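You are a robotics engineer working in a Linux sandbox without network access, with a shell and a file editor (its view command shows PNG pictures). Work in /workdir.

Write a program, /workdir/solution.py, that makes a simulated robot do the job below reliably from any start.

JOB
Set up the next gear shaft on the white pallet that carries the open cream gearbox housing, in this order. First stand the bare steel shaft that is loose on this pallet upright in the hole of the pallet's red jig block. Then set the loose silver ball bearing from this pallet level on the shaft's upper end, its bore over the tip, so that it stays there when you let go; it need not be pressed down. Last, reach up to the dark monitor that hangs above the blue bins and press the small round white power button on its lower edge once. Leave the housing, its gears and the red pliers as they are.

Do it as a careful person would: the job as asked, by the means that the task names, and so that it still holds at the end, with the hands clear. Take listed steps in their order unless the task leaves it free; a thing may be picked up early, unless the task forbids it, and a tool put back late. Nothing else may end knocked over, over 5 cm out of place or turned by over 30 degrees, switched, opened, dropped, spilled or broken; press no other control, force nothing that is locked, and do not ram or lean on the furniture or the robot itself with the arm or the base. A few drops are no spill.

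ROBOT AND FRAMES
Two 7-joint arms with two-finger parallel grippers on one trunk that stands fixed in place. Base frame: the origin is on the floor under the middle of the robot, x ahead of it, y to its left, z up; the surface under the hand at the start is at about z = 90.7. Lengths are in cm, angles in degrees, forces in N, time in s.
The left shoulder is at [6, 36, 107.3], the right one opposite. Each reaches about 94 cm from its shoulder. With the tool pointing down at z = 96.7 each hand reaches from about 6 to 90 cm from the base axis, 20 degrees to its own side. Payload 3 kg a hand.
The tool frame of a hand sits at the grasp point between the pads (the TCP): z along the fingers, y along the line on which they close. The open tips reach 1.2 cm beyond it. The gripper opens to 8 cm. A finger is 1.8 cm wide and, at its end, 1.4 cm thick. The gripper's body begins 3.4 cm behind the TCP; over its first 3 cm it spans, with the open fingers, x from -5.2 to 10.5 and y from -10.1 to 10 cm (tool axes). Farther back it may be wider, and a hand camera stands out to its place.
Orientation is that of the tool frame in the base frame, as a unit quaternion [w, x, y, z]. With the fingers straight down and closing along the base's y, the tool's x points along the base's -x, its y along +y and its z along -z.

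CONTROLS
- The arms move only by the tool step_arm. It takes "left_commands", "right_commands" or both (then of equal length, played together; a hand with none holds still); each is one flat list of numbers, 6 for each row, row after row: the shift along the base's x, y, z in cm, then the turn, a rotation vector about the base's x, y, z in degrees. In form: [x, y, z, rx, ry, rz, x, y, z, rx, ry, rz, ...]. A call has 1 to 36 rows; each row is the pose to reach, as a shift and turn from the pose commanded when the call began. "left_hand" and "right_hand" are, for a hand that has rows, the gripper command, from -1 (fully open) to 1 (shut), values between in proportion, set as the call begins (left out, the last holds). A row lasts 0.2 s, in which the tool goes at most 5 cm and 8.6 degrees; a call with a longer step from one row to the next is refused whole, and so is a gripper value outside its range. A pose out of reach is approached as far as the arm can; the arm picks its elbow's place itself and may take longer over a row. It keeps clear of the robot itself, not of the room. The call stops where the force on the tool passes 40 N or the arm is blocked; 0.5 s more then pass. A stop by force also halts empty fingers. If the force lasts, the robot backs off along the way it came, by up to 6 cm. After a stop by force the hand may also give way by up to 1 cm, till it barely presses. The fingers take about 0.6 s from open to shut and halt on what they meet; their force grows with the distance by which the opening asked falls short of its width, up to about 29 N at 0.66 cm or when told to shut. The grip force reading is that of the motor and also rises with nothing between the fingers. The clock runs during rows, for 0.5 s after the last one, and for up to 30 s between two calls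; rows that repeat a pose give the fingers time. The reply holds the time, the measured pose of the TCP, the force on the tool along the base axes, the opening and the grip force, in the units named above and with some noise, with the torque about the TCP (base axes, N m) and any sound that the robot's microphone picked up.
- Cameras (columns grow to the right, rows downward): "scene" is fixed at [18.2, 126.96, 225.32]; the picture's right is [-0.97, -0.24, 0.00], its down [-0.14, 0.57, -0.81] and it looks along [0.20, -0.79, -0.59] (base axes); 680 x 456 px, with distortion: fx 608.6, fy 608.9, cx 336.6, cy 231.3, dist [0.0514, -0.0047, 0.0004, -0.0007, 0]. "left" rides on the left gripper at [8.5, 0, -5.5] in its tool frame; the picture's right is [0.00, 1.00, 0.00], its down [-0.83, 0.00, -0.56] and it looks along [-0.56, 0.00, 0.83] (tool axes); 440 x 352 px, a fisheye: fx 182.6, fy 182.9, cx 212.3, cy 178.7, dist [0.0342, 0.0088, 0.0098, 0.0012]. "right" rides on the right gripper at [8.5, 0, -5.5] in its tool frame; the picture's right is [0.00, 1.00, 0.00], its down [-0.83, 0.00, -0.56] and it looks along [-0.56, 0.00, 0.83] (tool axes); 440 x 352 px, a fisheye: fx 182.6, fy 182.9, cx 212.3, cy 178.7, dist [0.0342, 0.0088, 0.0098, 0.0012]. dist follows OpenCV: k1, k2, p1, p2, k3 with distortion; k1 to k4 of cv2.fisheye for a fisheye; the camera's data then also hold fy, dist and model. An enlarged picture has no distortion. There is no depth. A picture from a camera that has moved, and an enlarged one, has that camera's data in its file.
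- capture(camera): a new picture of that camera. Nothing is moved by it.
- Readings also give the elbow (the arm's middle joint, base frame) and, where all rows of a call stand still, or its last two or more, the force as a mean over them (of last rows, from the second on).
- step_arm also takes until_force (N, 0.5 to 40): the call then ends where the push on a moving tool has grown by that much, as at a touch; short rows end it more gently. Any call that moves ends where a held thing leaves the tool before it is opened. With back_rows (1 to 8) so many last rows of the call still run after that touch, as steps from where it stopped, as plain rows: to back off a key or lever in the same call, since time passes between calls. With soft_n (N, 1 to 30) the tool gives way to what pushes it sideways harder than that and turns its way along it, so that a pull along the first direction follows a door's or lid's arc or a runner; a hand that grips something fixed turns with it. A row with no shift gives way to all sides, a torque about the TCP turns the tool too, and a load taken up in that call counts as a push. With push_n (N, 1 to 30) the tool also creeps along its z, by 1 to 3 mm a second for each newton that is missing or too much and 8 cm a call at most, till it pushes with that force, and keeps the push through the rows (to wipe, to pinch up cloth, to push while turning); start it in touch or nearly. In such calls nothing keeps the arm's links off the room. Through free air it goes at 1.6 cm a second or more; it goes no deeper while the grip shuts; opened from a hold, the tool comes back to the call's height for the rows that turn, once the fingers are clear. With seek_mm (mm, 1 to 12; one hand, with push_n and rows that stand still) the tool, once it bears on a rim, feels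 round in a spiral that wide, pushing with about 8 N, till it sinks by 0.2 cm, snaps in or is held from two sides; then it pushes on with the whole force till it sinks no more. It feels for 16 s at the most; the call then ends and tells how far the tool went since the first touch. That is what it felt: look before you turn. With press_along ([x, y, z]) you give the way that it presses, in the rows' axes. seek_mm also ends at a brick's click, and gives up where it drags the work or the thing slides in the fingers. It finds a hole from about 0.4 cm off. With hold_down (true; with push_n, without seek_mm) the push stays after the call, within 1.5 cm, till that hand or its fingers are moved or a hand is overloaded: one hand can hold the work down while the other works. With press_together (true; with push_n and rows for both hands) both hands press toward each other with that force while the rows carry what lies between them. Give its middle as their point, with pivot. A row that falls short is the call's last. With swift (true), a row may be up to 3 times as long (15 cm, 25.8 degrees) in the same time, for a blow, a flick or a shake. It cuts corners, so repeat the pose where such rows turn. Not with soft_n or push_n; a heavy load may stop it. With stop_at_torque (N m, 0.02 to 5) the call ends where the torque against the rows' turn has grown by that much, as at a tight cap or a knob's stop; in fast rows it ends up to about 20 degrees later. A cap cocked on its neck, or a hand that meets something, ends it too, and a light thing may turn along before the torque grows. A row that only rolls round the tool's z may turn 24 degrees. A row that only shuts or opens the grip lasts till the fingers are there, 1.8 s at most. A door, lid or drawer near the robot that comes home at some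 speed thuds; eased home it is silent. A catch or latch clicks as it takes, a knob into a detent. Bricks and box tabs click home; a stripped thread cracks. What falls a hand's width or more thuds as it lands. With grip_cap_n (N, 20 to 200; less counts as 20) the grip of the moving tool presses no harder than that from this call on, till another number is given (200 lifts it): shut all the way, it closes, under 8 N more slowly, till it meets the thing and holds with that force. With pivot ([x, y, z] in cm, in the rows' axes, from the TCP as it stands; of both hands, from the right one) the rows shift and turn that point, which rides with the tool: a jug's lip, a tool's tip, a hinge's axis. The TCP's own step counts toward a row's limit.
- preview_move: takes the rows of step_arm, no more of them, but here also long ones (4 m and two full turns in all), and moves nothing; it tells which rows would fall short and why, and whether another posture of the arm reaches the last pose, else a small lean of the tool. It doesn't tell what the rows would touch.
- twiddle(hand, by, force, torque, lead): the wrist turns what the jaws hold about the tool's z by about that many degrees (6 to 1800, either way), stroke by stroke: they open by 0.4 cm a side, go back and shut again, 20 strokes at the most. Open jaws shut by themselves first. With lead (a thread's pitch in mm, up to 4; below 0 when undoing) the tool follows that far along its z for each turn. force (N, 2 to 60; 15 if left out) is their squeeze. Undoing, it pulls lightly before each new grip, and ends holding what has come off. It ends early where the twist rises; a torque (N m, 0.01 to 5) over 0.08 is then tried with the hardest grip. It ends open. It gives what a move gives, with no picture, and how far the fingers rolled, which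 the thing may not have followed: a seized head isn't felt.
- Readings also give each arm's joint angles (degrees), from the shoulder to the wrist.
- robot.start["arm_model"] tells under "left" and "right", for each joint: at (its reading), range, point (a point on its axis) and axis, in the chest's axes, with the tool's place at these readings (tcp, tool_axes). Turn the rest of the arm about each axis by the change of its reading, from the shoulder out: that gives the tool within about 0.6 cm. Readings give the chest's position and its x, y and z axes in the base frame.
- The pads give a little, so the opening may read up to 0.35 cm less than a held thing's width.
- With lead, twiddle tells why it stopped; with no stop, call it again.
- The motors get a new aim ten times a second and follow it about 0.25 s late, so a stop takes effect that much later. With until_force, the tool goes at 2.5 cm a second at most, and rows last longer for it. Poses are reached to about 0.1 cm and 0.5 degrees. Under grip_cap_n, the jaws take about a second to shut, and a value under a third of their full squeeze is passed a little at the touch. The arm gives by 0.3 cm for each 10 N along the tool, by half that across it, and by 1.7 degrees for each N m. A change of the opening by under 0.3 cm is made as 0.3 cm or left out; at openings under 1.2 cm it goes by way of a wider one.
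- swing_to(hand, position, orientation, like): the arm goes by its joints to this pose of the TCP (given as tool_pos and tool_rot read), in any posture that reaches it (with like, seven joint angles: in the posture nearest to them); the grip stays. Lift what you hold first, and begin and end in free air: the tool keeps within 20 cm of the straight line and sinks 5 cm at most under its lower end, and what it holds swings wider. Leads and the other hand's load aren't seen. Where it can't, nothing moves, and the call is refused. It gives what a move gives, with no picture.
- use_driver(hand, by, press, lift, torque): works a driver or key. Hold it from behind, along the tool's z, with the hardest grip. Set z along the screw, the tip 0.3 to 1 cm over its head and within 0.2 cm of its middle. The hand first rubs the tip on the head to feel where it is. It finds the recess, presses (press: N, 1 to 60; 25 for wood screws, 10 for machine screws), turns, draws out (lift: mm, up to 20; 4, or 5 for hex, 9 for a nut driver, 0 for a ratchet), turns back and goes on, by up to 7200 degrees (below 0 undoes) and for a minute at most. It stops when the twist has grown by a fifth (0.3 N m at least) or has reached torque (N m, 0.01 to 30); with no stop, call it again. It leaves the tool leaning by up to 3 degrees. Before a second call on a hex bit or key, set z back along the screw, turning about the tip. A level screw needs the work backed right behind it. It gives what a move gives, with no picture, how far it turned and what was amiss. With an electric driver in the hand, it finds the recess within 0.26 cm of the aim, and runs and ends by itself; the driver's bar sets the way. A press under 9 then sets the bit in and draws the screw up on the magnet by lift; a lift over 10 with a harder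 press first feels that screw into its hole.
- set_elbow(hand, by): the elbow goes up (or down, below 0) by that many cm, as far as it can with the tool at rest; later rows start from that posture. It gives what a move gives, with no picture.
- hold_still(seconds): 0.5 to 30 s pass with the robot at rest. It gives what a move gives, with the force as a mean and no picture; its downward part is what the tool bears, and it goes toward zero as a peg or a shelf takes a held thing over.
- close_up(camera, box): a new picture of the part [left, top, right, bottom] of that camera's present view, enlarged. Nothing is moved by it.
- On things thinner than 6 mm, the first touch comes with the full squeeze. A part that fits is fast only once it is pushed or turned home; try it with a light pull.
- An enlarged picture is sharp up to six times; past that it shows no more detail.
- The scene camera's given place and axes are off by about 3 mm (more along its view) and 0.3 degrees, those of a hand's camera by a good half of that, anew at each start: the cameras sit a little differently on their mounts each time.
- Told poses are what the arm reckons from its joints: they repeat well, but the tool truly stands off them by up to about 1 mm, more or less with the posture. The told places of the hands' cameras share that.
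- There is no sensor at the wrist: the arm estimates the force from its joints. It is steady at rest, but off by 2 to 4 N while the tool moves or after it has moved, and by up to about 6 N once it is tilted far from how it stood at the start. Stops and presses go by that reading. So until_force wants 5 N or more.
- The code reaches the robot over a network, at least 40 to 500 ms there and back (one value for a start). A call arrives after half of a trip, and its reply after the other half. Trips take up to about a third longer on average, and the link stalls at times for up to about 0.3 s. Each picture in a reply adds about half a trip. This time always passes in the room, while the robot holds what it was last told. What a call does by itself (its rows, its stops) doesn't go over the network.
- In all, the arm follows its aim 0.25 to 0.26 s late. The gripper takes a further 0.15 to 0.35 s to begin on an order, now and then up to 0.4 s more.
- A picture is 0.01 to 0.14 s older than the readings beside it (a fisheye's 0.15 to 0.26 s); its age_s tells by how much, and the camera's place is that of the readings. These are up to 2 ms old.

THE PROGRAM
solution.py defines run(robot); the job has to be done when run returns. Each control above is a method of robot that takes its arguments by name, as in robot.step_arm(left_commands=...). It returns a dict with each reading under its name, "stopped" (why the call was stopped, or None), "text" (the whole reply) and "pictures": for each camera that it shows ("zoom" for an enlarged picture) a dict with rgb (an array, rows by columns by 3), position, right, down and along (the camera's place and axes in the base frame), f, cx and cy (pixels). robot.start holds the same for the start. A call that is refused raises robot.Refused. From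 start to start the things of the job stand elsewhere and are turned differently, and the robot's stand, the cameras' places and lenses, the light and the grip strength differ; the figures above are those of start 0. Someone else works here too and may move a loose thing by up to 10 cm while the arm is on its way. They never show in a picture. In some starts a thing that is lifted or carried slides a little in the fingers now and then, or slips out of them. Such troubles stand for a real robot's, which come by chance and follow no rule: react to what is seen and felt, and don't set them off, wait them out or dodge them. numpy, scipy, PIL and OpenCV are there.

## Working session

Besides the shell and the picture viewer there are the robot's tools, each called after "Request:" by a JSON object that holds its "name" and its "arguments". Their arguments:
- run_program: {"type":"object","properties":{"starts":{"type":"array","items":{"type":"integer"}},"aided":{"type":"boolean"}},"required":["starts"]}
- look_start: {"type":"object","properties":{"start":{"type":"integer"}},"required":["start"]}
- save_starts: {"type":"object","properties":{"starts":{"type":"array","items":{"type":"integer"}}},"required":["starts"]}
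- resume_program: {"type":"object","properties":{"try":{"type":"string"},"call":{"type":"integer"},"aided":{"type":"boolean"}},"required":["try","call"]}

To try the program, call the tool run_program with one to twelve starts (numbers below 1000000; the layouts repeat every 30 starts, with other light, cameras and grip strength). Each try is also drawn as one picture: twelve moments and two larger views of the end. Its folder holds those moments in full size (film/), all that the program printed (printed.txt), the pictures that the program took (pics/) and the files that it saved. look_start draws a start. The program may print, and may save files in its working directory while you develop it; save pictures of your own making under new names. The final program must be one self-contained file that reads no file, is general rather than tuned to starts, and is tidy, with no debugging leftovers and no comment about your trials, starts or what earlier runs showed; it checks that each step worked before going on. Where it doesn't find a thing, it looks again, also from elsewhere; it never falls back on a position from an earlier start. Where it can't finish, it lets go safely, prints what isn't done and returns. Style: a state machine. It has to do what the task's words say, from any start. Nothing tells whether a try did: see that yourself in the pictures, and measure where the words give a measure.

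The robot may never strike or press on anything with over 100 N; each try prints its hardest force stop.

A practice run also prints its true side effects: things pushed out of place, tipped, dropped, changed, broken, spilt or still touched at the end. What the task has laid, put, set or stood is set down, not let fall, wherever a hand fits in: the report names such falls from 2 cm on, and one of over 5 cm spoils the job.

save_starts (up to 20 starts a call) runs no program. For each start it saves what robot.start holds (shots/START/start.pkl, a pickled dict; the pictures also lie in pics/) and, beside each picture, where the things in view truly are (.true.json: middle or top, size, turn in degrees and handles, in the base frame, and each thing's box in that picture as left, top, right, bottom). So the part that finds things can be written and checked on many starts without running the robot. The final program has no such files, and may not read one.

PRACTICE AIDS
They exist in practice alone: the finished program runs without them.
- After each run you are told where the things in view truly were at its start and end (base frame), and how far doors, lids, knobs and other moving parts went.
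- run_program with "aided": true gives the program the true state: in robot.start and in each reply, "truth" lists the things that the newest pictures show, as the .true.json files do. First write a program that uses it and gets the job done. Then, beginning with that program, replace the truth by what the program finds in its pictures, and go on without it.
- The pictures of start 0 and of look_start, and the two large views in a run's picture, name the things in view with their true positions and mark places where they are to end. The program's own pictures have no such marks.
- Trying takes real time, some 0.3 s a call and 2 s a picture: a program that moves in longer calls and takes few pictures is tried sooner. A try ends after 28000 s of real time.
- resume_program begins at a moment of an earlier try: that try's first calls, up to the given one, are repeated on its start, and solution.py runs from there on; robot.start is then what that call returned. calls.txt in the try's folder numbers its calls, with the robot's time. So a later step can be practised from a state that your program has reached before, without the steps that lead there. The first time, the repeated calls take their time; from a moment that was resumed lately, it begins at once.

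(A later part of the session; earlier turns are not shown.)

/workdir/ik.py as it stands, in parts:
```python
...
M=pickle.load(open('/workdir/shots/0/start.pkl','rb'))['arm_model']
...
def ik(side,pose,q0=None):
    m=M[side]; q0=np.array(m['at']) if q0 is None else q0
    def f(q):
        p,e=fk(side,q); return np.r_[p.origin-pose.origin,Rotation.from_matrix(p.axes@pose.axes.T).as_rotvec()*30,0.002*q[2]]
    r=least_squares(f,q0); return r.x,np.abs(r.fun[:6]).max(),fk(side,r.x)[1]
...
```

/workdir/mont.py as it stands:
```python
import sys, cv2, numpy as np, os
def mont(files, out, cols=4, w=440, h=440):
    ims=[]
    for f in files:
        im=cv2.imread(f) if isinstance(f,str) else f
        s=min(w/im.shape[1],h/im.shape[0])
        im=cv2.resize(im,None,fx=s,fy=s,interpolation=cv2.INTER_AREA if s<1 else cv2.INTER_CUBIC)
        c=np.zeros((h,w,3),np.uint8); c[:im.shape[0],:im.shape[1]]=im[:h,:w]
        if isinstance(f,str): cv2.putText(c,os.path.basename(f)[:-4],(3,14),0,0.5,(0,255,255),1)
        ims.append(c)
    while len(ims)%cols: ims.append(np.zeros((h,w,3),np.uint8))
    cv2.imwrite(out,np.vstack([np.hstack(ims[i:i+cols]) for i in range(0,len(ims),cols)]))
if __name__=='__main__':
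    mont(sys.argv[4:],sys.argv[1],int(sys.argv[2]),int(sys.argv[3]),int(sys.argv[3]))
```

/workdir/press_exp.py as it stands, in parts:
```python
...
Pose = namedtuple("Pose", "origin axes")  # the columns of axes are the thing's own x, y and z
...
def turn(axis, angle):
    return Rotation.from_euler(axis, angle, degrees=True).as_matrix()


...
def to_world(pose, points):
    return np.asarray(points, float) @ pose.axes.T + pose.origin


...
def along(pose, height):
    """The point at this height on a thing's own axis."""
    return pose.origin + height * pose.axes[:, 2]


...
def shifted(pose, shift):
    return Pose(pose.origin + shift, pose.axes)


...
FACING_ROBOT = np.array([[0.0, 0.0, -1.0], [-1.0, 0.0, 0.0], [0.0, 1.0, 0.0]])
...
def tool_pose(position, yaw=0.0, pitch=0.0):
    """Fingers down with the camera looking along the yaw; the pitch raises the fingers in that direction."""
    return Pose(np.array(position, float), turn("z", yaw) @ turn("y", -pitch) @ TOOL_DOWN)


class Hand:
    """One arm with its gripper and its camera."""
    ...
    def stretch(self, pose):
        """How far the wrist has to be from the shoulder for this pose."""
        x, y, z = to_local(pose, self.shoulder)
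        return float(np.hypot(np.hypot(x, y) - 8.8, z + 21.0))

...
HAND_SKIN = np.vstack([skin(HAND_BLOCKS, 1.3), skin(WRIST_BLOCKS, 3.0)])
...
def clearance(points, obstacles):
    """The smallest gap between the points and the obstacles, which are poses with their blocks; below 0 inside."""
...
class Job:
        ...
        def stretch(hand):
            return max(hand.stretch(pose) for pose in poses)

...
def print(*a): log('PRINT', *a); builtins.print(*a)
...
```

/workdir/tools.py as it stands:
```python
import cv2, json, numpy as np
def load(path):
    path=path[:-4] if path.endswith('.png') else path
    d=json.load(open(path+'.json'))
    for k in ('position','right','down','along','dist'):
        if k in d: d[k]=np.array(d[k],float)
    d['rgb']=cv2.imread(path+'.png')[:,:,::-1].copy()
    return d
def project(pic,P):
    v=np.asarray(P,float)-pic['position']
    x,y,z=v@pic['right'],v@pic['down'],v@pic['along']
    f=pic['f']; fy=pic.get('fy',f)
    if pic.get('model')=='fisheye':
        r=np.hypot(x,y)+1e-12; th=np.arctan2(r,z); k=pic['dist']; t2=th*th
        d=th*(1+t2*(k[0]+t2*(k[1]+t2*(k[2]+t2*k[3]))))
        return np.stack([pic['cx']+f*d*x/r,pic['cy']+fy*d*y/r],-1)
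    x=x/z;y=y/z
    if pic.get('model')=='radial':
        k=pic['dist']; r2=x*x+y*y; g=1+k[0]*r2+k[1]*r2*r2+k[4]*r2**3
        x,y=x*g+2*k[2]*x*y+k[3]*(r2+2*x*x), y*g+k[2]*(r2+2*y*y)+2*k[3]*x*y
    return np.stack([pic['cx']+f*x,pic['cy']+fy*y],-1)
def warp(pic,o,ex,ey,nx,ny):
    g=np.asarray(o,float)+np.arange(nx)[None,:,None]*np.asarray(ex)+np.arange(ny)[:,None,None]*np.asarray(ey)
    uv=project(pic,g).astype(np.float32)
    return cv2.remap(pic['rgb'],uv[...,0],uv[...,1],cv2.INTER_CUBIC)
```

```bash
cd /workdir && cat src/z_debug.py build.sh ik.py edit.py brief.py; cat press_exp.py press_head.py; ls runs
```

```text
# ---- dev only
import builtins, time as _time, traceback as _tb
_LOG = open('log.txt', 'w')
np.set_printoptions(precision=2, suppress=True, linewidth=200)
def log(*a): builtins.print(*a, file=_LOG, flush=True)
def print(*a): log('PRINT', *a); builtins.print(*a)
_truth = {}
def _tr(r):
    for t in r.get('truth', []) or []:
        if t['name'] in ('steel shaft', "near jig's hole", 'ball bearing', 'monitor power button'):
            new = (t.get('centre', t.get('top')), t.get('tilt'))
            if _truth.get(t['name']) != new: log('      TRUTH', t['name'], *new)
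            _truth[t['name']] = new
_n = [0]
_note = Hand.note
def note(self, r):
    _note(self, r)
    y, t = self.yaw_and_tilt(self.pose)
    extra = [l for l in r['text'].split('\n') if not l.startswith(('left_', 'right_', 'chest', 'clock', 'left joints', 'right joints'))] if r is not self.robot.start else ''
    log('   ', _n[0], 't=%.1f' % r['clock'], self.side[0], self.pose.origin, 'yaw %.0f tilt %.1f' % (y, np.degrees(np.linalg.norm(t))), 'open', self.opening, 'F', r[self.side + '_contact_force'], r['stopped'] or '', extra or '')
Hand.note = note
_step = Hand.step
def step(self, *a, **k):
    _n[0] += 1; _step(self, *a, **k)
Hand.step = step
_depth = [0]; _pics = [0]
def _draw(views, model, f, tag):
    if f.pose is None: return
    ims = []
    for view in views:
        im = np.clip(view.rgb, 0, 255).astype(np.uint8)[:, :, ::-1].copy()
        for u, v in view.edges(model, f.pose)[1]:
            if abs(u) < 2000 and abs(v) < 2000: cv2.circle(im, (int(round(u * 16)), int(round(v * 16))), 8, (0, 255, 0), -1, cv2.LINE_AA, 4)
        ims.append(im)
    _pics[0] += 1
    cv2.imwrite('fit%02d_%s.jpg' % (_pics[0], model.__name__[:-6]), np.hstack(ims))
def _wrap(name):
    f0 = globals()[name]
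    def f(views, model, *a, **k):
        _depth[0] += 1
        try: r = f0(views, model, *a, **k)
        finally: _depth[0] -= 1
        if not _depth[0]:
            if DRAW: _draw(views, model, r, name)
            log('      fit%02d' % _pics[0], model.__name__, len(views), None if r.pose is None else (r.pose.origin, 'lean %.1f' % lean(r.pose)), 'support %.2f' % r.support, [round(support(v, model, r.pose), 2) for v in views] if len(views) > 1 and r.pose is not None else '', '' if r.mount is None else (r.mount[:3], np.degrees(r.mount[3:])))
        return r
    globals()[name] = f
DRAW = True
_wrap('fit'); _wrap('best_fit')
def _wrapm(name):
    f0 = getattr(Job, name)
    def f(self, *a, **k):
        log('STATE' if name in [s.value for s in State] else '  >', name, self.part and self.part.name); t = _time.process_time()
        r = f0(self, *a, **k)
        if isinstance(r, Pose): log('  <', name, r.origin, 'yaw %.0f' % self.hand.yaw_and_tilt(r)[0], 'tilt %.0f' % angle_between(r.axes[:, 2], -UP), 'load', None if self.load is None else (self.load.origin, self.load.axes[:, 2]), '%.1fs' % (_time.process_time() - t))
        return r
    setattr(Job, name, f)
for _m in [s.value for s in State if s.value] + ['calibrate', 'plan_grasp', 'measure_load', 'find_jig']: _wrapm(_m)
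class _R:
    def __init__(s, r): s.r = r; s.start = r.start; s.Refused = r.Refused; _tr(r.start)
    def __getattr__(s, k): return getattr(s.r, k)
    def close_up(s, **k):
        _n[0] += 1; r = s.r.close_up(**k); log('   ', _n[0], 'look'); _tr(r); return r
def run(robot):
    try: Job(_R(robot)).run()
    except Exception:
        log(_tb.format_exc()); raise
#!/bin/bash
# ./build.sh [dev]  concatenates src into solution.py
cd /workdir
cat src/[a-y]_*.py > solution.py
[ "$1" = dev ] && cat src/z_debug.py >> solution.py
python3 -m py_compile solution.py && wc -l solution.py
exec(open('/workdir/dev.py').read())
import pickle
from scipy.optimize import least_squares
M=pickle.load(open('/workdir/shots/0/start.pkl','rb'))['arm_model']
def fk(side,q):
    m=M[side]; R=np.eye(3); t=np.zeros(3); pts=[]
    for a,p,at,qq in zip(m['axis'],m['point'],m['at'],q):
        pts.append(R@p+t); Ri=Rotation.from_rotvec(np.array(a)*np.radians(qq-at)).as_matrix(); t=t+R@(np.array(p)-Ri@p); R=R@Ri
    o=np.array([0,0,107.3])
    return Pose(R@m['tcp']+t+o,R@np.array(m['tool_axes']).T),pts[3]+o
def ik(side,pose,q0=None):
    m=M[side]; q0=np.array(m['at']) if q0 is None else q0
    def f(q):
        p,e=fk(side,q); return np.r_[p.origin-pose.origin,Rotation.from_matrix(p.axes@pose.axes.T).as_rotvec()*30,0.002*q[2]]
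    r=least_squares(f,q0); return r.x,np.abs(r.fun[:6]).max(),fk(side,r.x)[1]
if __name__=='__main__':
  h=Hand.__new__(Hand); h.outward=-1; h.shoulder=np.array([6,-36,107.3])
  for yaw,pitch,roll in ((18,81,30),(18,76,25),(14,75,20),(10,72,10),(20,72,20)):
    axes=tool_pose([0,0,0],yaw,pitch).axes@turn('z',roll); bax=turn('z',-12)@turn('y',-9)@FACING_ROBOT; n=axes.T@-bax[:,2]
    print(yaw,pitch,roll,'n',n)
    for b in ((81.8,2.3),(81.8,-7.7),(71.8,2.3),(71.8,-7.7)):
        B=Pose(np.array([*b,146.57]),bax); p=Pose(along(B,-0.15)-axes@(np.array([0.85,1.35,1.2])*np.sign(n)),axes)
        q,err,e=ik('right',p); q2,_,e2=ik('right',shifted(p,12*bax[:,2]))
        print('   ',b,'stretch %.1f'%h.stretch(p),'clear %.1f'%clearance(to_world(p,HAND_SKIN),[(B,[([-30,-1.3,-5],[30,30,0])])]),q.round(),'err %.2f'%err,e.round(),'back q5,q6',q2[4:6].round())
def sub(f,a,b,n=1):
    f='/workdir/src/'+f
    s=open(f).read(); assert s.count(a)==n,(f,a[:80],s.count(a))
    open(f,'w').write(s.replace(a,b))
def between(f,a,b,new):
    f='/workdir/src/'+f
    s=open(f).read(); i=s.index(a); j=s.index(b,i) if b else len(s)
    open(f,'w').write(s[:i]+new+s[j:])
A,B,C,D,E,J='a_head.py','b_models.py','c_vision.py','d_hand.py','e_clear.py','f_job.py'
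import sys,re,glob
for R in sorted(glob.glob('runs/%s_start*'%sys.argv[1]),key=lambda r:int(r.split('start')[1])):
    L=open(R+'/log.txt').read().split('\n')
    print('==',R,[l for l in L if ' t=' in l][-1].split()[1], 'looks',sum('look' in l for l in L))
    for l in L:
        if re.search(sys.argv[2] if len(sys.argv)>2 else r'PRINT|jig_edges 4|heard|Traceback|Error',l): print('  ',re.sub(r'array|stopped in row.*?heard','',l.strip())[:230])
"""Stand the steel shaft in the red jig, set the bearing on its tip, press the monitor's power button.

Things are found by fitting edge models of the parts to enlarged hand-camera pictures.
Lengths are in cm, angles in degrees and forces in N; places are in the robot's base frame.
"""
import itertools
from collections import namedtuple
from enum import Enum

import cv2
import numpy as np
from scipy import ndimage
from scipy.spatial import cKDTree
from scipy.spatial.transform import Rotation

UP = np.array([0.0, 0.0, 1.0])

# The work station. These only tell where to look first; every place that is acted on is measured.
WORK_AREA = np.array([46.0, -1.0, 92.0])
MONITOR_FROM_PALLET = np.array([30.0, 0.0, 55.0])

# The parts. A profile lists radius and height.
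SHAFT_PROFILE = [(0.69, 0.0), (0.69, 2.8), (0.965, 3.08), (0.965, 4.47), (1.375, 4.471), (1.445, 4.54), (1.445, 8.415),
                 (1.375, 8.485), (0.965, 8.486), (0.965, 9.86), (0.69, 10.22), (0.69, 10.72), (0.635, 10.78)]
SHAFT_LENGTH = 10.78
SHAFT_WIDTH = 2.89
SHAFT_SEAT = 9.89  # the height on the shaft at which the bearing comes to rest
BEARING_PROFILE = [(1.0, 1.34), (1.06, 1.4), (1.31, 1.4), (1.36, 1.31), (1.97, 1.3), (2.05, 1.4), (2.26, 1.4), (2.35, 1.31)]
BEARING_WIDTH = 4.7
BEARING_HEIGHT = 1.4
JIG_SIZE = (9.3, 8.2, 3.7)
HOLE_RADIUS = 0.84
HOLE_DEPTH = 2.9
PALLET_SIZE = (38.2, 35.0)
PALLET_CHAMFER = 3.6
HOUSING_HEIGHT = 7.8
BUTTON_RADIUS = 0.58


# ---------------------------------------------------------------- geometry

Pose = namedtuple("Pose", "origin axes")  # the columns of axes are the thing's own x, y and z


def unit(v):
    return v / np.linalg.norm(v, axis=-1, keepdims=True)


def turn(axis, angle):
    return Rotation.from_euler(axis, angle, degrees=True).as_matrix()


def azimuth(v):
    return float(np.degrees(np.arctan2(v[1], v[0])))


def angle_between(a, b):
    return float(np.degrees(np.arccos(np.clip(unit(a) @ unit(b), -1, 1))))


def angle_off(a, b):
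    """The angle of the turn that takes one pose's axes into another's."""
    return float(np.degrees(Rotation.from_matrix(a.axes @ b.axes.T).magnitude()))


def flat_distance(a, b):
    return float(np.linalg.norm((a - b)[:2]))


def upright(origin, yaw=0.0):
    return Pose(np.array(origin, float), turn("z", yaw))


def to_world(pose, points):
    return np.asarray(points, float) @ pose.axes.T + pose.origin


def to_local(pose, points):
    return (np.asarray(points, float) - pose.origin) @ pose.axes


def along(pose, height):
    """The point at this height on a thing's own axis."""
    return pose.origin + height * pose.axes[:, 2]


def lean(pose):
    return angle_between(pose.axes[:, 2], UP)


def aligning(start, end):
    """The smallest rotation that takes one direction into another."""
    return Rotation.from_rotvec(unit(np.cross(start, end) + 1e-12) * np.radians(angle_between(start, end))).as_matrix()


def meeting_point(starts, directions):
    """The point nearest to all of these lines, and how far the farthest passes from it."""
    across = np.eye(3) - directions[:, :, None] * directions[:, None, :]
    point = np.linalg.solve(across.sum(0), np.einsum("nij,nj->i", across, starts))
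    return point, np.linalg.norm(np.cross(point - starts, directions), axis=1).max()


def shifted(pose, shift):
    return Pose(pose.origin + shift, pose.axes)


def compose(outer, inner):
    return Pose(to_world(outer, inner.origin), outer.axes @ inner.axes)


def relative(outer, pose):
    return Pose(to_local(outer, pose.origin), outer.axes.T @ pose.axes)


# ---------------------------------------------------------------- edge models
# A model gives, for an eye placed in the thing's own frame, rows of [point, direction] on its visible edges.

EDGE_SPACING = 0.15


def segment(start, end, spacing=EDGE_SPACING):
    start, end = np.array(start, float), np.array(end, float)
    count = max(1, int(np.linalg.norm(end - start) / spacing))
    points = start + np.outer((np.arange(count) + 0.5) / count, end - start)
    return np.hstack([points, np.tile(unit(end - start), (count, 1))])


def polygon(corners, height, spacing=EDGE_SPACING):
    corners = [(x, y, height) for x, y in corners]
    return np.vstack([segment(a, b, spacing) for a, b in zip(corners, corners[1:] + corners[:1])])


def circle(radius, height, spacing=EDGE_SPACING):
    angles = np.linspace(0, 2 * np.pi, int(2 * np.pi * radius / spacing), endpoint=False)
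    cos, sin, zero = np.cos(angles), np.sin(angles), np.zeros_like(angles)
    return np.column_stack([radius * cos, radius * sin, zero + height, -sin, cos, zero])


def flanks(radius, low, high, eye):
    """The two outlines of a cylinder."""
    spread = np.arccos(min(1.0, radius / max(np.hypot(eye[0], eye[1]), 1e-6)))
    angles = np.arctan2(eye[1], eye[0]) + np.array([-spread, spread])
    feet = radius * np.column_stack([np.cos(angles), np.sin(angles)])
    return np.vstack([segment([*foot, low], [*foot, high]) for foot in feet])


def unhidden(edges, eye, solid):
    """The edges whose line of sight does not pass through the solid, which is a test of radius and height."""
    steps = np.geomspace(0.04, 12.0, 32)[:, None, None]
    probes = edges[:, :3] + steps * unit(eye - edges[:, :3])
    return edges[~solid(np.hypot(probes[..., 0], probes[..., 1]), probes[..., 2]).any(axis=0)]


SHAFT_RIMS = np.vstack([circle(radius, height) for radius, height in SHAFT_PROFILE])
BEARING_RIMS = np.vstack([circle(radius, height, 0.2) for radius, height in BEARING_PROFILE + [(2.35, 0.09)]])


def shaft_edges(eye):
    """The shaft; its origin is the middle of its foot."""
    radii, heights = zip(*SHAFT_PROFILE)
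    sides = [flanks(radius, low, high, eye)
             for (radius, low), (next_radius, high) in zip(SHAFT_PROFILE, SHAFT_PROFILE[1:]) if radius == next_radius]
    return unhidden(np.vstack([SHAFT_RIMS, *sides]), eye,
                    lambda radius, height: radius < np.interp(height, heights, radii, left=0, right=0) - 0.005)


def seated_shaft_edges(eye):
    """What shows of the shaft while its foot is in the jig."""
    edges = shaft_edges(eye)
    return edges[edges[:, 2] > HOLE_DEPTH]


def bearing_edges(eye):
    """The bearing; its origin is the middle of its lower face."""
    radii, heights = zip(*BEARING_PROFILE)
    edges = np.vstack([BEARING_RIMS, flanks(BEARING_WIDTH / 2, 0.09, BEARING_HEIGHT - 0.09, eye)])
    return unhidden(edges, eye, lambda radius, height: (height > 0.1) & (radius < radii[-1] - 0.005)
                    & (height < np.interp(radius, radii, heights, left=0) - 0.01))


JIG_OUTLINE = polygon(np.array([(1, 1), (-1, 1), (-1, -1), (1, -1)]) * JIG_SIZE[:2] / 2, -0.08, 0.3)
JIG_HOLE = circle(HOLE_RADIUS, -0.05, 0.08)


def jig_edges(eye):
    """The jig's top; its origin is the middle of the hole's mouth."""
    return np.vstack([JIG_OUTLINE, JIG_HOLE])


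def filled_jig_edges(eye):
    """The jig's top while the shaft hides its hole."""
    return JIG_OUTLINE


HOUSING_EDGES = np.vstack([
    polygon([(4.3, -10.5), (5.3, -8.5), (6.7, -8.5), (6.7, 4.8), (5.3, 4.8), (5.3, 9.3), (4.6, 10.5), (3.4, 11.05),
             (-3.4, 11.05), (-4.6, 10.5), (-5.3, 9.3), (-5.3, 4.8), (-6.7, 4.8), (-6.7, -8.5), (-5.3, -8.5),
             (-4.3, -10.5), (-3.2, -11.05), (3.2, -11.05)], 0, 0.5),
    polygon([(3, -8.4), (3, 8.3), (-3, 8.3), (-3, -8.4)], 0, 0.5),
    *[segment([side * 6.7, y + offset, 0], [side * 9.1, y + offset, 0], 0.3)
      for side, y in ((1, -5.3), (-1, 1.3)) for offset in (-0.7, 0.7)]])


def housing_edges(eye):
    """The housing's rim and the two shaft ends that stick out of it; its origin is the middle of the rim."""
    return HOUSING_EDGES


def pallet_edges(eye):
    """The pallet's top; its origin is the middle of it."""
    x, y = np.array(PALLET_SIZE) / 2
    half = [(x, PALLET_CHAMFER - y), (x, y - PALLET_CHAMFER), (x - PALLET_CHAMFER, y), (PALLET_CHAMFER - x, y)]
    return polygon(half + [(-a, -b) for a, b in half], 0, 0.6)


BUTTON_RIM = circle(BUTTON_RADIUS, -0.02, 0.05)
BEZEL_LINES = np.vstack([segment([-4, y, z], [4, y, z], 0.25) for y, z in ((0.95, -0.2), (-0.85, -0.35))])
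FACING_ROBOT = np.array([[0.0, 0.0, -1.0], [-1.0, 0.0, 0.0], [0.0, 1.0, 0.0]])


def button_edges(eye):
    """The power button on the monitor's lower bezel; its origin is the middle of its face, and its z points out."""
    return np.vstack([BUTTON_RIM, BEZEL_LINES])


# ---------------------------------------------------------------- pictures and model fitting

class View:
    """An enlarged hand-camera picture. The mount is the camera's shift and turn off its told pose."""

    def __init__(self, picture, mount):
        self.rgb = np.asarray(picture["rgb"], np.float32)
        self.smooth = cv2.GaussianBlur(self.rgb, (0, 0), 0.8)
        self.focal = float(picture["f"])
        self.centre = np.array([picture["cx"], picture["cy"]], float)
        self.told = camera_pose(picture)
< truncated lines 351-1079 >
...expected, FREE, 0.15)
        if found.support < 0.75:
            guesses = [expected]
            for angle in range(-48, 49, 6):
                swung = compose(Pose(tool.origin, tool.axes @ turn("y", angle)), self.load)
                guesses += scan(view, part.placed_edges, Pose(swung.origin, tool.axes @ turn("x", 90)), 1.8, [swung.axes], 0.15)
            found = best_fit([view], part.placed_edges, guesses, FREE, 0.2)
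        if found.support < SURE:
            raise Setback(f"the {part.name} cannot be made out between the fingers")
        self.load = relative(tool, found.pose)
        return found.pose

    # ------------------------------------------------------------ moving

    def holds(self):
        return self.hand.opening > 1.0

    def obstacles(self, without=None):
        things = [(self.pallet, STATION_BLOCKS), (self.housing, HOUSING_BLOCKS), (self.jig, JIG_BLOCKS)]
        things += [(self.places.get(part.name), part.blocks) for part in (SHAFT, BEARING) if part is not without]
        return [(pose, blocks) for pose, blocks in things if pose is not None]

    def travel(self, goal):
        """Goes to the goal straight, or else over the lowest level at which hand and load stay clear."""
        hand, obstacles = self.hand, self.obstacles()
        points, stride = np.vstack([HAND_SKIN, finger_skin(hand.opening)]), 4.0
        if self.load is not None:
            points, stride = np.vstack([points, to_world(self.load, skin(self.part.blocks, 1.0))]), 2.0

        def is_clear(start, end):
            swept = np.vstack([to_world(pose, points) for pose in [start] + hand.route(start, end, 2.0)])
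            return clearance(swept, obstacles) > 1.3 and swept[:, 2].min() > self.pallet.origin[2] + 2.5

        if is_clear(hand.aim, goal):
            return hand.move(goal, stride)
        low, high = sorted([hand.aim.origin[2], goal.origin[2]])
        for level in np.concatenate([np.linspace(high, low, 4), high + np.arange(1, 20)]):
            start, end = (shifted(pose, (level - pose.origin[2]) * UP) for pose in (hand.aim, goal))
            if is_clear(start, end):
                return hand.follow(hand.route(hand.aim, start, 1.5) + [start] + hand.route(start, end, stride)
                                   + [end] + hand.route(end, goal, 1.5))
        raise Setback("there is no clear way")

    def ready_pose(self):
        """Over the pallet, and far enough back for the wrist to rise past the monitor."""
        return tool_pose(self.pallet.origin + [0, 8 * self.hand.outward, 25])

    def rest_hand(self):
        if self.pallet is not None and self.hand.miss(self.hand.rest) > 2:
            self.travel(self.ready_pose())
        self.hand.move(self.hand.rest)

    def take_hand_for(self, *poses):
        """Changes hands if the one at work would have to stretch for these poses and the other less so."""
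        def stretch(hand):
            return max(hand.stretch(pose) for pose in poses)

        other = min(self.hands, key=stretch)
        if other is not self.hand and stretch(self.hand) > FULL_STRETCH - 5:
            self.rest_hand()
            self.hand = other
            other.move(self.ready_pose())
        if not self.hand.calibrated:
            self.calibrate()

    def plan_grasp(self):
        """The tool's pose on the part that leaves the most room, with no more pitch than is needed."""
        part, hand, pose = self.part, self.hand, self.places[self.part.name]
        fingers, obstacles, floor = finger_skin(part.width + GRIP_PLAY), self.obstacles(part), self.pallet.origin[2]
        clutter = cKDTree(self.clutter[:, :2])
        best_merit, best = -np.inf, None
        for pitch, height in part.grips:
            for spin in range(0, 360, 5):
                grasp = compose(pose, tool_pose(height * UP, spin, pitch))
                lift = max(0.0, floor + 0.25 - to_world(grasp, fingers)[:, 2].min())
                grasp = shifted(grasp, lift * UP)
                tips, body = to_world(grasp, fingers), to_world(grasp, HAND_SKIN)
                if lift > 0.65 or body[:, 2].min() < floor + 0.6 or not hand.reaches(shifted(grasp, 6.5 * UP)):
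                    continue
                room = clearance(np.vstack([points + rise * UP for points in (tips, body) for rise in (0, 3)]), obstacles)
                low = tips[tips[:, 2] < floor + 1.6]
                if len(low) and clutter.n:
                    room = min(room, clutter.query(low[:, :2])[0].min())
                merit = min(room, 1.5) - abs(pitch) / 30 - hand.twist(grasp) / 1000
                if room > 0.15 and merit > best_merit:
                    best_merit, best = merit, grasp
            if best_merit > 0.7:
                break
        if best is None:
            raise Setback(f"there is no room to grasp the {part.name}")
        return best

    def plan_placing(self):
        """The tool's pose that has the held part upright on its seat, turned as little as leaves room."""
        part, hand = self.part, self.hand
        points = np.vstack([HAND_SKIN, finger_skin(part.width + GRIP_PLAY)])
        obstacles = self.obstacles(SHAFT)
        level = aligning(hand.pose.axes @ self.load.axes[:, 2], UP) @ hand.pose.axes
        for needed in (1.5, 0.4):
            for spin in sorted(range(-180, 180, 10), key=abs):
                axes = turn("z", spin) @ level
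                home = Pose(along(self.base, part.seat) - axes @ self.load.origin, axes)
                if hand.reaches(shifted(home, part.hover * UP)) and clearance(to_world(home, points), obstacles) > needed:
                    return home
        raise Setback(f"there is no room to set the {part.name} down")

    def line_up(self):
        """Hovers over the base until one picture shows both it and the held part where they are thought to be."""
        part, hand = self.part, self.hand
        for _ in range(5):
            self.travel(shifted(self.plan_placing(), part.hover * UP))
            mouth = along(self.base, part.seat + part.mouth)
            view = hand.look((mouth + hand.pose.origin) / 2 + (1.5 if part is SHAFT else -1.0) * UP, 8)
            held = self.measure_load(view)
            base = fit([view], part.base_edges, self.base, ON_PALLET if part is SHAFT else Freedom(1.0, 0.1, 1.0, 1.0), 0.25)
            if base.support < LIKELY:
                self.find_jig(view)
                continue
            if part is SHAFT:
                self.move_jig(base.pose)
            else:
                self.places[SHAFT.name] = base.pose
            if lean(held) < 2 and flat_distance(held.origin, along(self.base, part.seat)) < 0.5:
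                return
        raise Setback(f"the {part.name} cannot be lined up")

    def let_go(self):
        part, hand = self.part, self.hand
        hand.set_opening(part.width + GRIP_PLAY)
        self.places[part.name], self.load = compose(hand.pose, self.load), None
        hand.move(shifted(hand.aim, 6.5 * UP), 1.0)

    def facing_button(self, gap):
        """The tool's pose square to the button with this gap before the finger tips and the camera below."""
        x, y, z = self.button.axes.T
        return Pose(along(self.button, gap + FINGER_TIP), np.column_stack([-y, -x, -z]))

    def poking_button(self, gap):
        """The tool's pose, slanted up and inward, that has a finger tip's lower corner this far before the button."""
        mirror = [1, self.hand.outward, 1]
        axes = self.facing_button(gap).axes @ aligning(np.multiply(PRESS_DIRECTION, mirror), UP)
        corner = np.multiply([0.85, 1.35 + PRESS_OPENING / 2, FINGER_TIP], mirror)
        return Pose(along(self.button, gap) - axes @ corner, axes)

    def leave_monitor(self):
        hand = self.hand
        if self.part is None and angle_between(hand.pose.axes[:, 2], -UP) > 60:
            hand.move(shifted(hand.aim, -6 * hand.aim.axes[:, 2]), 2.0)
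            hand.move(tool_pose(self.ready_pose().origin + [4, 0, 18], pitch=80))
            hand.move(self.ready_pose())


def run(robot):
    Job(robot).run()


# ---- dev only
import builtins, time as _time, traceback as _tb
_LOG = open('log.txt', 'w')
np.set_printoptions(precision=2, suppress=True, linewidth=200)
def log(*a): builtins.print(*a, file=_LOG, flush=True)
def print(*a): log('PRINT', *a); builtins.print(*a)
_truth = {}
def _tr(r):
    for t in r.get('truth', []) or []:
        if t['name'] in ('steel shaft', "near jig's hole", 'ball bearing', 'monitor power button'):
            new = (t.get('centre', t.get('top')), t.get('tilt'))
            if _truth.get(t['name']) != new: log('      TRUTH', t['name'], *new)
            _truth[t['name']] = new
_n = [0]
_note = Hand.note
def note(self, r):
    _note(self, r)
    y, t = self.yaw_and_tilt(self.pose)
    extra = [l for l in r['text'].split('\n') if not l.startswith(('left_', 'right_', 'chest', 'clock', 'left joints', 'right joints'))] if r is not self.robot.start else ''
    log('   ', _n[0], 't=%.1f' % r['clock'], self.side[0], self.pose.origin, 'yaw %.0f tilt %.1f' % (y, np.degrees(np.linalg.norm(t))), 'open', self.opening, 'F', r[self.side + '_contact_force'], r['stopped'] or '', extra or '')
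Hand.note = note
_step = Hand.step
def step(self, *a, **k):
    _n[0] += 1; _step(self, *a, **k)
Hand.step = step
_depth = [0]; _pics = [0]
def _draw(views, model, f, tag):
    if f.pose is None: return
    ims = []
    for view in views:
        im = np.clip(view.rgb, 0, 255).astype(np.uint8)[:, :, ::-1].copy()
        for u, v in view.edges(model, f.pose)[1]:
            if abs(u) < 2000 and abs(v) < 2000: cv2.circle(im, (int(round(u * 16)), int(round(v * 16))), 8, (0, 255, 0), -1, cv2.LINE_AA, 4)
        ims.append(im)
    _pics[0] += 1
    cv2.imwrite('fit%02d_%s.jpg' % (_pics[0], model.__name__[:-6]), np.hstack(ims))
def _wrap(name):
    f0 = globals()[name]
    def f(views, model, *a, **k):
        _depth[0] += 1
        try: r = f0(views, model, *a, **k)
        finally: _depth[0] -= 1
        if not _depth[0]:
            if DRAW: _draw(views, model, r, name)
            log('      fit%02d' % _pics[0], model.__name__, len(views), None if r.pose is None else (r.pose.origin, 'lean %.1f' % lean(r.pose)), 'support %.2f' % r.support, [round(support(v, model, r.pose), 2) for v in views] if len(views) > 1 and r.pose is not None else '', '' if r.mount is None else (r.mount[:3], np.degrees(r.mount[3:])))
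        return r
    globals()[name] = f
DRAW = True
_wrap('fit'); _wrap('best_fit')
def _wrapm(name):
    f0 = getattr(Job, name)
    def f(self, *a, **k):
        log('STATE' if name in [s.value for s in State] else '  >', name, self.part and self.part.name); t = _time.process_time()
        r = f0(self, *a, **k)
        if isinstance(r, Pose): log('  <', name, r.origin, 'yaw %.0f' % self.hand.yaw_and_tilt(r)[0], 'tilt %.0f' % angle_between(r.axes[:, 2], -UP), 'load', None if self.load is None else (self.load.origin, self.load.axes[:, 2]), '%.1fs' % (_time.process_time() - t))
        return r
    setattr(Job, name, f)
for _m in [s.value for s in State if s.value] + ['calibrate', 'plan_grasp', 'measure_load', 'find_jig']: _wrapm(_m)
class _R:
    def __init__(s, r): s.r = r; s.start = r.start; s.Refused = r.Refused; _tr(r.start)
    def __getattr__(s, k): return getattr(s.r, k)
    def close_up(s, **k):
        _n[0] += 1; r = s.r.close_up(**k); log('   ', _n[0], 'look'); _tr(r); return r
def run(robot):
    try: Job(_R(robot)).run()
    except Exception:
        log(_tb.format_exc()); raise

def run(robot):
    global PRESS_DIRECTION, PRESS_OPENING, PRESS_STEP, DRAW
    job=Job(_R(robot)); job.survey(); job.steps_done=2; job.find_button(); hand=job.hand
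    log('BUTTON',job.button.origin,job.button.axes[:,2],hand.side)
    job.check_screen(); dark=job.dark_screen; log('DARK',dark); state=False; b0=job.button; rng=np.random.default_rng(int(dark*100))
    for name,d,o in (('shut',(0.57,0.21,0.79),0.0),('open',(0.52,0.42,0.74),8.0),('side',(0.3,0.5,0.81),8.0)):
        PRESS_DIRECTION,PRESS_OPENING=d,o
        hand.move(job.facing_button(9.0)); hand.set_opening(o); hand.move(job.poking_button(3.0),1.5)
        for rep in range(24):
            PRESS_STEP=(0.15,0.06)[rep%2]
            job.button=Pose(to_world(b0,rng.normal(0,0.07,3)),b0.axes)
            hand.creep(job.poking_button(0.6))
            push=[job.poking_button(g) for g in np.arange(0.6,-0.9,-PRESS_STEP)]
            hand.step(push+[job.poking_button(g) for g in (0.6,2.1)],until_force=TOUCH,back_rows=2); n=hand.said.count('click'); st=hand.stopped
            hand.move(job.poking_button(9.0))
            b=screen_brightness(hand.look(to_world(b0,[0,5,0]),9),b0); new=b>1.5*dark+25
            log('PRESS',name,PRESS_STEP,n,int(new!=state),'%.0f'%b,st); state=new
            hand.move(job.poking_button(1.5))
    hand.move(job.facing_button(9.0))
import numpy as np, cv2
from scipy.spatial.transform import Rotation as R
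np.set_printoptions(precision=2,suppress=True)
class P:
    """corner/edge of the finger tip driven in the button's frame (x down, y side, z in); z=0 at resume tip"""
    def __init__(s,robot):
        s.r=robot; s.f=open('log.txt','w')
        w,x,y,z=robot.start['right_tool_rot']; s.A=R.from_quat([x,y,z,w]).as_matrix(); s.p=np.array(robot.start['right_tool_pos']); s.o=s.p+1.2*s.A[:,2]
        s.B=s.A.copy(); s.tip=np.array([0,0,1.2]); s.clicks=[]; s.goalB=s.A.copy()
    def log(s,*a): print(*a,file=s.f,flush=True)
    def style(s,a,b,tip):
        s.go([[0,0,-2]]*3)
        s.tip=np.array(tip,float); s.goalB=s.A@R.from_euler('y',-a,degrees=True).as_matrix()@R.from_euler('x',b,degrees=True).as_matrix()
        rv=R.from_matrix(s.goalB@s.B.T).as_rotvec(degrees=True); d=s.o+s.A@[0,0,-2]-s.goalB@s.tip-s.p
        s.r.step_arm(right_commands=[v for k in list(range(1,9))+[8,8] for v in list(d*k/8)+list(rv*k/8)]); s.p=s.p+d; s.B=s.goalB
    def go(s,pts,**k):
        T=[s.o+s.A@p-s.B@s.tip for p in pts]
        r=s.r.step_arm(right_commands=[v for t in T for v in list(t-s.p)+[0,0,0]],**k)
        m=np.array(r['right_tool_pos']); s.p=np.where(abs(m-T[-1])<0.14,T[-1],m) if (k or r['stopped']) else T[-1]
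        s.n=r['text'].count('click'); s.clicks.append(s.n); s.m=s.A.T@(m+s.B@s.tip-s.o); s.F=s.A.T@r['right_contact_force']; s.rep=r
    def lit(s): return s.r.capture(camera='scene')['pictures']['scene']['rgb'][40:90,420:520].mean()>130
    def now(s):
        c=s.r.close_up(camera='right',box=[172,170,252,250]); return [t['now'] for t in c.get('truth',[]) if t['name']=='monitor power button']
003_start0
004_start0
005_start0
006_start1
006_start10
006_start11
006_start12
006_start2
006_start3
006_start4
006_start5
006_start6
006_start7
006_start8
006_start9
007_start0
008_start10
008_start5
009_start7
010_start10
010_start4
010_start8
011_start4
012_start10
012_start11
012_start12
012_start13
012_start14
012_start5
012_start6
012_start8
013_start10
014_start10
015_start10
016_start10
017_start10
018_start11
018_start2
018_start5
018_start8
```

```bash
cd /workdir && cat dev.py | head -30 && cat > t6.py <<'EOF'
exec(open('/workdir/ik.py').read().split("if __name__")[0])
print(np.round(M['right']['range']), np.round(M['right']['at']))
h=Hand.__new__(Hand); h.outward=-1; h.shoulder=np.array([6,-36,107.3])
bax=turn('z',-12)@turn('y',-9)@FACING_ROBOT
out=[]
for yaw in range(0,40,4):
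  for pitch in range(66,100,4):
    for roll in range(-90,91,10):
      axes=tool_pose([0,0,0],yaw,pitch).axes@turn('z',roll); n=axes.T@-bax[:,2]
      if n[2]>0.83 or n[2]<0.72 or min(abs(n[0]),abs(n[1]))<0.22: continue
      B=Pose(np.array([81.8,2.3,146.57]),bax); p=Pose(along(B,-0.15)-axes@(np.array([0.85,5.35,1.2])*np.sign(n)),axes)
      s=h.stretch(p); c=clearance(to_world(p,HAND_SKIN),[(B,[([-30,-1.3,-5],[30,30,0])])])
      if s<70.3 and c>1.6: out.append((yaw,pitch,roll,n,s,c,axes))
print(len(out))
for yaw,pitch,roll,n,s,c,axes in out:
    if pitch>86: continue
    qs=[]
    for b in ((81.8,2.3),(71.8,-7.7)):
        B=Pose(np.array([*b,146.57]),bax); p=Pose(along(B,-0.15)-axes@(np.array([0.85,5.35,1.2])*np.sign(n)),axes)
        q,err,e=ik('right',p); q2,_,e2=ik('right',shifted(p,12*bax[:,2])); qs+= [q[4:].round(),q2[4:6].round()]
    print(yaw,pitch,roll,n,'s %.1f c %.1f'%(s,c),*qs)
EOF
python3 t6.py
```

```text
import glob, time, sys, json, re, os
exec(''.join(open(f).read() for f in sorted(glob.glob('/workdir/src/[a-y]_*.py'))))
from tools import load
from mont import mont
Z6=np.zeros(6)
def V(f,mount=Z6): return View(load(f),mount)
def draw(view, *mp, scale=1):
    im=np.clip(view.rgb,0,255).astype(np.uint8)[:,:,::-1].copy()
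    if scale!=1: im=cv2.resize(im,None,fx=scale,fy=scale,interpolation=cv2.INTER_CUBIC)
    for model,pose in zip(mp[::2],mp[1::2]):
        for u,v in view.edges(model,pose)[1]:
            cv2.circle(im,(int(round(((u+.5)*scale-.5)*16)),int(round(((v+.5)*scale-.5)*16))),int(8*scale),(0,255,0),-1,cv2.LINE_AA,4)
    return im
np.set_printoptions(precision=3,suppress=True,linewidth=160)
[[-164.  164.]
 [ -99.   99.]
 [-164.  164.]
 [   6.  174.]
 [-164.  164.]
 [ -33.  179.]
 [-209.  119.]] [ 4. -6. -3. 90. -0. 95.  0.]
11
0 66 50 [-0.502  0.278  0.819] s 70.1 c 1.7 [-40.  45.  94.] [-54.  43.] [-45.  32. 100.] [-54.  38.]
4 66 50 [-0.549  0.23   0.804] s 69.7 c 1.8 [-36.  40.  89.] [-50.  38.] [-39.  28.  94.] [-51.  33.]
8 70 60 [-0.525  0.233  0.819] s 68.7 c 1.9 [-37.  31. 100.] [-55.  30.] [-42.  19. 105.] [-56.  24.]
12 74 70 [-0.514  0.238  0.824] s 68.0 c 1.9 [-39.  23. 110.] [-61.  22.] [-45.  11. 117.] [-63.  16.]
16 78 80 [-0.515  0.249  0.82 ] s 67.6 c 1.9 [-39.  15. 121.] [-69.  15.] [152. -31. -72.] [-73.   9.]
20 78 80 [-0.572  0.231  0.787] s 67.5 c 1.7 [-28.  11. 109.] [102. -49.] [-30.  -1. 110.] [-68.   3.]
20 82 -90 [ 0.523 -0.271  0.808] s 67.5 c 1.6 [-39.   8. -50.] [-6. -5.] [-62.  -4. -29.] [-91.   3.]
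20 82 90 [-0.523  0.271  0.808] s 67.5 c 1.7 [-39.   8. 130.] [132. -33.] [153. -22. -63.] [ 90. -27.]
20 86 -80 [ 0.478 -0.302  0.825] s 67.8 c 1.7 [-53.   6. -27.] [-94.  10.] [  89.  -16. -168.] [-110.    6.]
```

```bash
cd /workdir && cat pstat.py; for r in 014 015 016 017; do echo == $r; wc -l runs/${r}_start10/log.txt; cut -c1-170 runs/${r}_start10/log.txt | head -24; done; grep -h PRESS runs/018_*/log.txt | awk '{print $2,$3,$4,$5}' | sort | uniq -c
```

```text
import sys,collections
L=[l.split() for l in open(sys.argv[1]+'/log.txt')]
for st in dict.fromkeys((l[0],l[1]) for l in L):
    for ph,k,good in (('in',2,'11'),('out',5,'00')):
        D=collections.defaultdict(list)
        for l in L:
            if (l[0],l[1])==st: D[l[k]].append(l[k+1]+l[k+2])
        print(st,ph,'; '.join('%s: %d/%d %s'%(s,v.count(good),len(v),' '.join(x for x in v if x!=good)) for s,v in D.items()))
== 014
48 runs/014_start10/log.txt
uf8 0 0.01 -0.01 [1] toggled 
uf8 0 0.01 -0.05 [2] SAME 
uf8 0 0.13 0.09 [1] toggled 
uf8 0 -0.13 -0.06 [1] toggled 
uf8 0 -0.23 -0.02 [2] SAME 
uf8 0 -0.07 -0.05 [1] toggled 
uf5 0 0.04 0.10 [2] SAME 
uf5 0 0.14 -0.07 [1] toggled 
uf5 0 0.09 0.01 [2] SAME 
uf5 0 -0.09 -0.05 [1] toggled 
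uf5 0 -0.10 -0.02 [2] SAME 
uf5 0 0.05 0.02 [2] toggled 
listen 0 -0.07 -0.01 [0, 0, 0, 1, 0] SAME 0.90 0.86
listen 0 0.15 -0.13 [0, 0, 0, 1, 0] toggled 0.84 0.88
listen 0 0.13 0.08 [0, 0, 0, 0, 2, 0] SAME 0.97 0.90
listen 0 -0.03 0.15 [0, 0, 0, 1, 0] toggled 0.87 0.87
listen 0 0.18 0.13 [0, 0, 0, 0, 1, 0] toggled 1.01 0.92
listen 0 -0.12 -0.00 [0, 0, 0, 1, 0] toggled 0.82 0.83
poke 0 -0.13 0.04 [2] SAME 
poke 0 0.07 -0.12 [1] toggled 
poke 0 -0.04 -0.12 [1] toggled 
poke 0 -0.05 0.03 [1] toggled 
poke 0 0.16 0.13 [1] SAME 
poke 0 -0.22 0.01 [1] toggled 
== 015
48 runs/015_start10/log.txt
style -15 10 (-0.8, 1.3, 1.2) n in tool [-0.26  0.17  0.95]
0.60 [-0.04  0.08  0.62] [-0.03 -0.51  1.65] 0 [-0.0]
0.70 [-0.02  0.07  0.74] [ 1.1  -1.67  2.49] 0 [-0.0]
0.80 [-0.01  0.08  0.74] [ 1.22 -1.65  2.57] 0 [-0.0]
0.90 [-0.01  0.08  0.85] [ 0.87 -0.43  0.96] 1 [0.07]
1.00 [0.01 0.09 0.93] [ 0.29 -1.61 -0.99] 0 [0.15]
1.10 [0.01 0.09 0.93] [ 0.69 -2.63 -3.25] 0 [0.15]
1.20 [0.   0.09 0.94] [ 3.32 -4.66 -8.82] 0 [0.15]
1.30 [0.   0.08 0.94] [  3.65  -4.45 -10.46] 0 [0.15]
1.20 [0.   0.09 0.94] [ 3.59 -4.59 -8.98] 0 [0.15]
1.10 [0.   0.09 0.94] [ 3.29 -2.88 -6.35] 0 [0.15]
1.00 [0.01 0.09 0.93] [ 0.77 -2.65 -3.36] 0 [0.15]
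0.90 [0.   0.09 0.9 ] [ 1.03 -1.07  0.22] 0 [0.11]
0.80 [-0.04  0.09  0.83] [ 0.96 -1.03  0.43] 0 [0.03]
0.70 [-0.03  0.04  0.74] [ 0.43 -1.42  3.29] 0 [-0.0]
lit True
style 15 10 (0.8, 1.3, 1.2) n in tool [0.26 0.17 0.95]
0.60 [-0.04  0.02  0.64] [ 1.34 -0.83  3.74] 0 [-0.0]
0.70 [0.   0.08 0.75] [ 1.87 -1.2   2.78] 0 [-0.0]
0.80 [0.   0.08 0.75] [ 1.69 -1.08  2.89] 0 [-0.0]
0.90 [-0.03  0.07  0.85] [ 0.76 -1.22  1.64] 1 [0.08]
1.00 [-0.    0.08  0.96] [ 0.67 -1.81  0.63] 0 [0.15]
1.10 [-0.    0.07  0.96] [ 0.88 -2.42 -1.57] 0 [0.15]
1.20 [-0.    0.07  0.97] [ 3.16 -4.2  -6.29] 0 [0.15]
== 016
9 runs/016_start10/log.txt
-15 10 uf7 1t 2S(-0.16 0.11) 1t 1t 1t 2S(0.07 0.00) 1S(-0.09 -0.03) 1t 1t 1t
-15 10 poke 1t 2S(-0.05 0.25) 1S(0.08 -0.06) 2S(0.02 0.01) 1S(-0.08 -0.01) 1t 1S(-0.06 0.07) 2S(0.04 -0.10) 1S(-0.06 0.11) 2t(0.11 -0.00)
-15 10 slow 1t 1t 1t 1t 1t 1t 1S(-0.18 -0.01) 2S(0.09 0.02) 1t 1t
15 10 uf7 1t 2S(-0.01 -0.03) 1t 1t 1t 1t 1t 1t 1t 1t
15 10 poke 1t 1t 1t 1S(-0.10 -0.06) 1t 1t 1S(-0.11 0.00) 1t 2S(-0.01 0.06) 1t
15 10 slow 1t 1t 1t 1t 1S(-0.03 -0.08) 1t 1t 1t 1t 1t
20 -15 uf7 2t(0.16 0.06) 1t 1t 1t 1t 1t 1t 1t 1t 1t
20 -15 poke 1t 1t 1t 1t 1t 1t 1S(0.06 -0.14) 1t 1t 1t
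20 -15 slow 1t 1t 1t 1t 1t 1t 1t 1t 1t 1S(0.00 -0.01)
== 017
144 runs/017_start10/log.txt
20 -15 0.04 1 1 0.04 0 0 -0.03 0.02 0.96 -4.6
20 -15 0.15 1 1 0.04 0 0 -0.26 0.25 0.99 -3.7
20 -15 0.5 1 1 0.04 0 1 -0.09 0.18 0.98 -1.4
20 -15 1.15 2 0 0.04 0 0 -0.10 0.13 0.98 -1.2
20 -15 0.04 1 1 0.3 0 0 -0.07 -0.05 0.95 -0.9
20 -15 0.15 1 1 0.3 0 0 -0.02 0.16 0.97 -3.2
20 -15 0.5 1 1 0.3 0 0 -0.02 -0.02 0.95 -4.1
20 -15 1.15 4 1 0.3 1 0 -0.02 0.24 0.82 1.3
20 -15 0.04 1 1 1.2 0 0 -0.07 -0.07 0.93 -6.1
20 -15 0.15 1 1 1.2 0 0 -0.12 -0.33 0.93 -3.9
20 -15 0.5 1 1 1.2 0 0 0.10 -0.16 0.94 -6.6
20 -15 1.15 2 0 1.2 0 0 0.02 -0.13 0.91 2.8
20 -15 0.04 1 0 4 0 0 -0.05 -0.03 0.94 -5.8
20 -15 0.15 1 1 4 0 0 -0.06 -0.03 0.96 -5.4
20 -15 0.5 1 1 4 0 0 -0.06 -0.21 0.95 -5.7
20 -15 1.15 1 1 4 0 0 0.11 -0.14 0.92 -3.6
20 -15 0.04 1 1 0.04 0 0 -0.16 0.04 0.94 -5.4
20 -15 0.15 1 1 0.04 0 0 -0.12 -0.09 0.95 -5.6
20 -15 0.5 1 1 0.04 0 0 0.00 0.01 0.92 -6.3
20 -15 1.15 2 0 0.04 0 0 0.07 -0.13 0.93 1.4
20 -15 0.04 1 1 0.3 0 0 0.17 -0.08 0.96 -5.0
20 -15 0.15 1 1 0.3 0 0 -0.10 -0.04 0.93 -4.2
20 -15 0.5 1 1 0.3 0 0 -0.05 -0.17 0.94 -2.2
20 -15 1.15 1 1 0.3 0 0 0.26 -0.02 0.94 -5.2
      2 open 0.06 1 0
     22 open 0.06 1 1
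     24 open 0.15 1 1
     24 shut 0.06 1 1
      1 shut 0.15 1 0
     23 shut 0.15 1 1
      1 shut 0.15 2 0
```

```bash
cd /workdir && cat > t6.py <<'EOF'
exec(open('/workdir/ik.py').read().split("if __name__")[0])
h=Hand.__new__(Hand); h.outward=-1; h.shoulder=np.array([6,-36,107.3])
bax=turn('z',-12)@turn('y',-9)@FACING_ROBOT
out=[]
for op in (8,0):
 for yaw in range(-12,40,4):
  for pitch in range(62,100,4):
    for roll in range(-90,61,10):
      axes=tool_pose([0,0,0],yaw,pitch).axes@turn('z',roll); n=axes.T@-bax[:,2]
      if n[2]>0.84 or n[2]<0.72 or min(abs(n[0]),abs(n[1]))<0.2: continue
      B=Pose(np.array([81.8,2.3,146.57]),bax); p=Pose(along(B,-0.15)-axes@(np.array([0.85,1.35+op/2,1.2])*np.sign(n)),axes)
      s=h.stretch(p); c=clearance(to_world(p,HAND_SKIN),[(B,[([-30,-1.3,-5],[30,30,0])])])
      if s<70.6 and c>1.3: out.append((op,yaw,pitch,roll,n,s,c,axes))
print(len(out))
for op,yaw,pitch,roll,n,s,c,axes in out:
    qs=[]
    for b in ((81.8,2.3),(71.8,-7.7)):
        B=Pose(np.array([*b,146.57]),bax); p=Pose(along(B,-0.15)-axes@(np.array([0.85,1.35+op/2,1.2])*np.sign(n)),axes)
        q,err,e=ik('right',p); q2,_,e2=ik('right',shifted(p,12*bax[:,2]),q); qs+= [q[4:].round(),q2[4:].round()]
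    if min(q[1] for q in qs)>0: print(op,yaw,pitch,roll,n.round(2),'s %.1f c %.1f'%(s,c),*qs)
EOF
python3 t6.py
```

```text
50
8 -4 66 40 [-0.5   0.24  0.83] s 70.6 c 1.9 [-43.  50.  86.] [-55.  47. 104.] [-48.  37.  94.] [-56.  43. 106.]
8 -4 66 50 [-0.45  0.33  0.83] s 70.6 c 1.6 [-43.  50.  97.] [-56.  48. 115.] [-49.  37. 106.] [-57.  43. 117.]
8 0 66 50 [-0.5   0.28  0.82] s 70.1 c 1.7 [-40.  45.  94.] [-54.  43. 112.] [-45.  32. 100.] [-54.  38. 113.]
8 0 66 60 [-0.45  0.36  0.82] s 70.1 c 1.4 [-41.  45. 105.] [-54.  43. 123.] [-46.  33. 112.] [-55.  39. 124.]
8 4 62 50 [-0.58  0.27  0.76] s 70.6 c 1.4 [-31.  47.  85.] [-44.  41. 102.] [-33.  33.  88.] [-44.  37. 102.]
8 4 66 50 [-0.55  0.23  0.8 ] s 69.7 c 1.8 [-36.  40.  89.] [-50.  38. 108.] [-39.  28.  94.] [-51.  33. 108.]
8 4 66 60 [-0.5   0.32  0.8 ] s 69.7 c 1.4 [-37.  41. 100.] [-51.  38. 119.] [-41.  28. 105.] [-52.  33. 119.]
8 4 70 60 [-0.47  0.27  0.84] s 69.0 c 1.9 [-42.  35. 106.] [-58.  35. 125.] [-48.  24. 112.] [-60.  30. 126.]
8 8 62 50 [-0.63  0.22  0.75] s 70.3 c 1.5 [-26.  43.  79.] [-40.  37.  97.] [-27.  30.  81.] [-39.  32.  95.]
8 8 66 60 [-0.55  0.28  0.78] s 69.4 c 1.5 [-32.  37.  95.] [-48.  33. 114.] [-34.  24.  98.] [-47.  28. 113.]
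8 8 70 60 [-0.52  0.23  0.82] s 68.7 c 1.9 [-37.  31. 100.] [-55.  30. 121.] [-42.  19. 105.] [-56.  24. 121.]
8 12 66 60 [-0.6   0.24  0.76] s 69.1 c 1.5 [-26.  33.  88.] [-43.  29. 108.] [-26.  21.  88.] [-41.  23. 106.]
8 16 78 -90 [ 0.46 -0.33  0.82] s 67.9 c 1.5 [-40.  16. -49.] [-69.  16. -19.] [-52.   4. -37.] [-74.  11. -14.]
```

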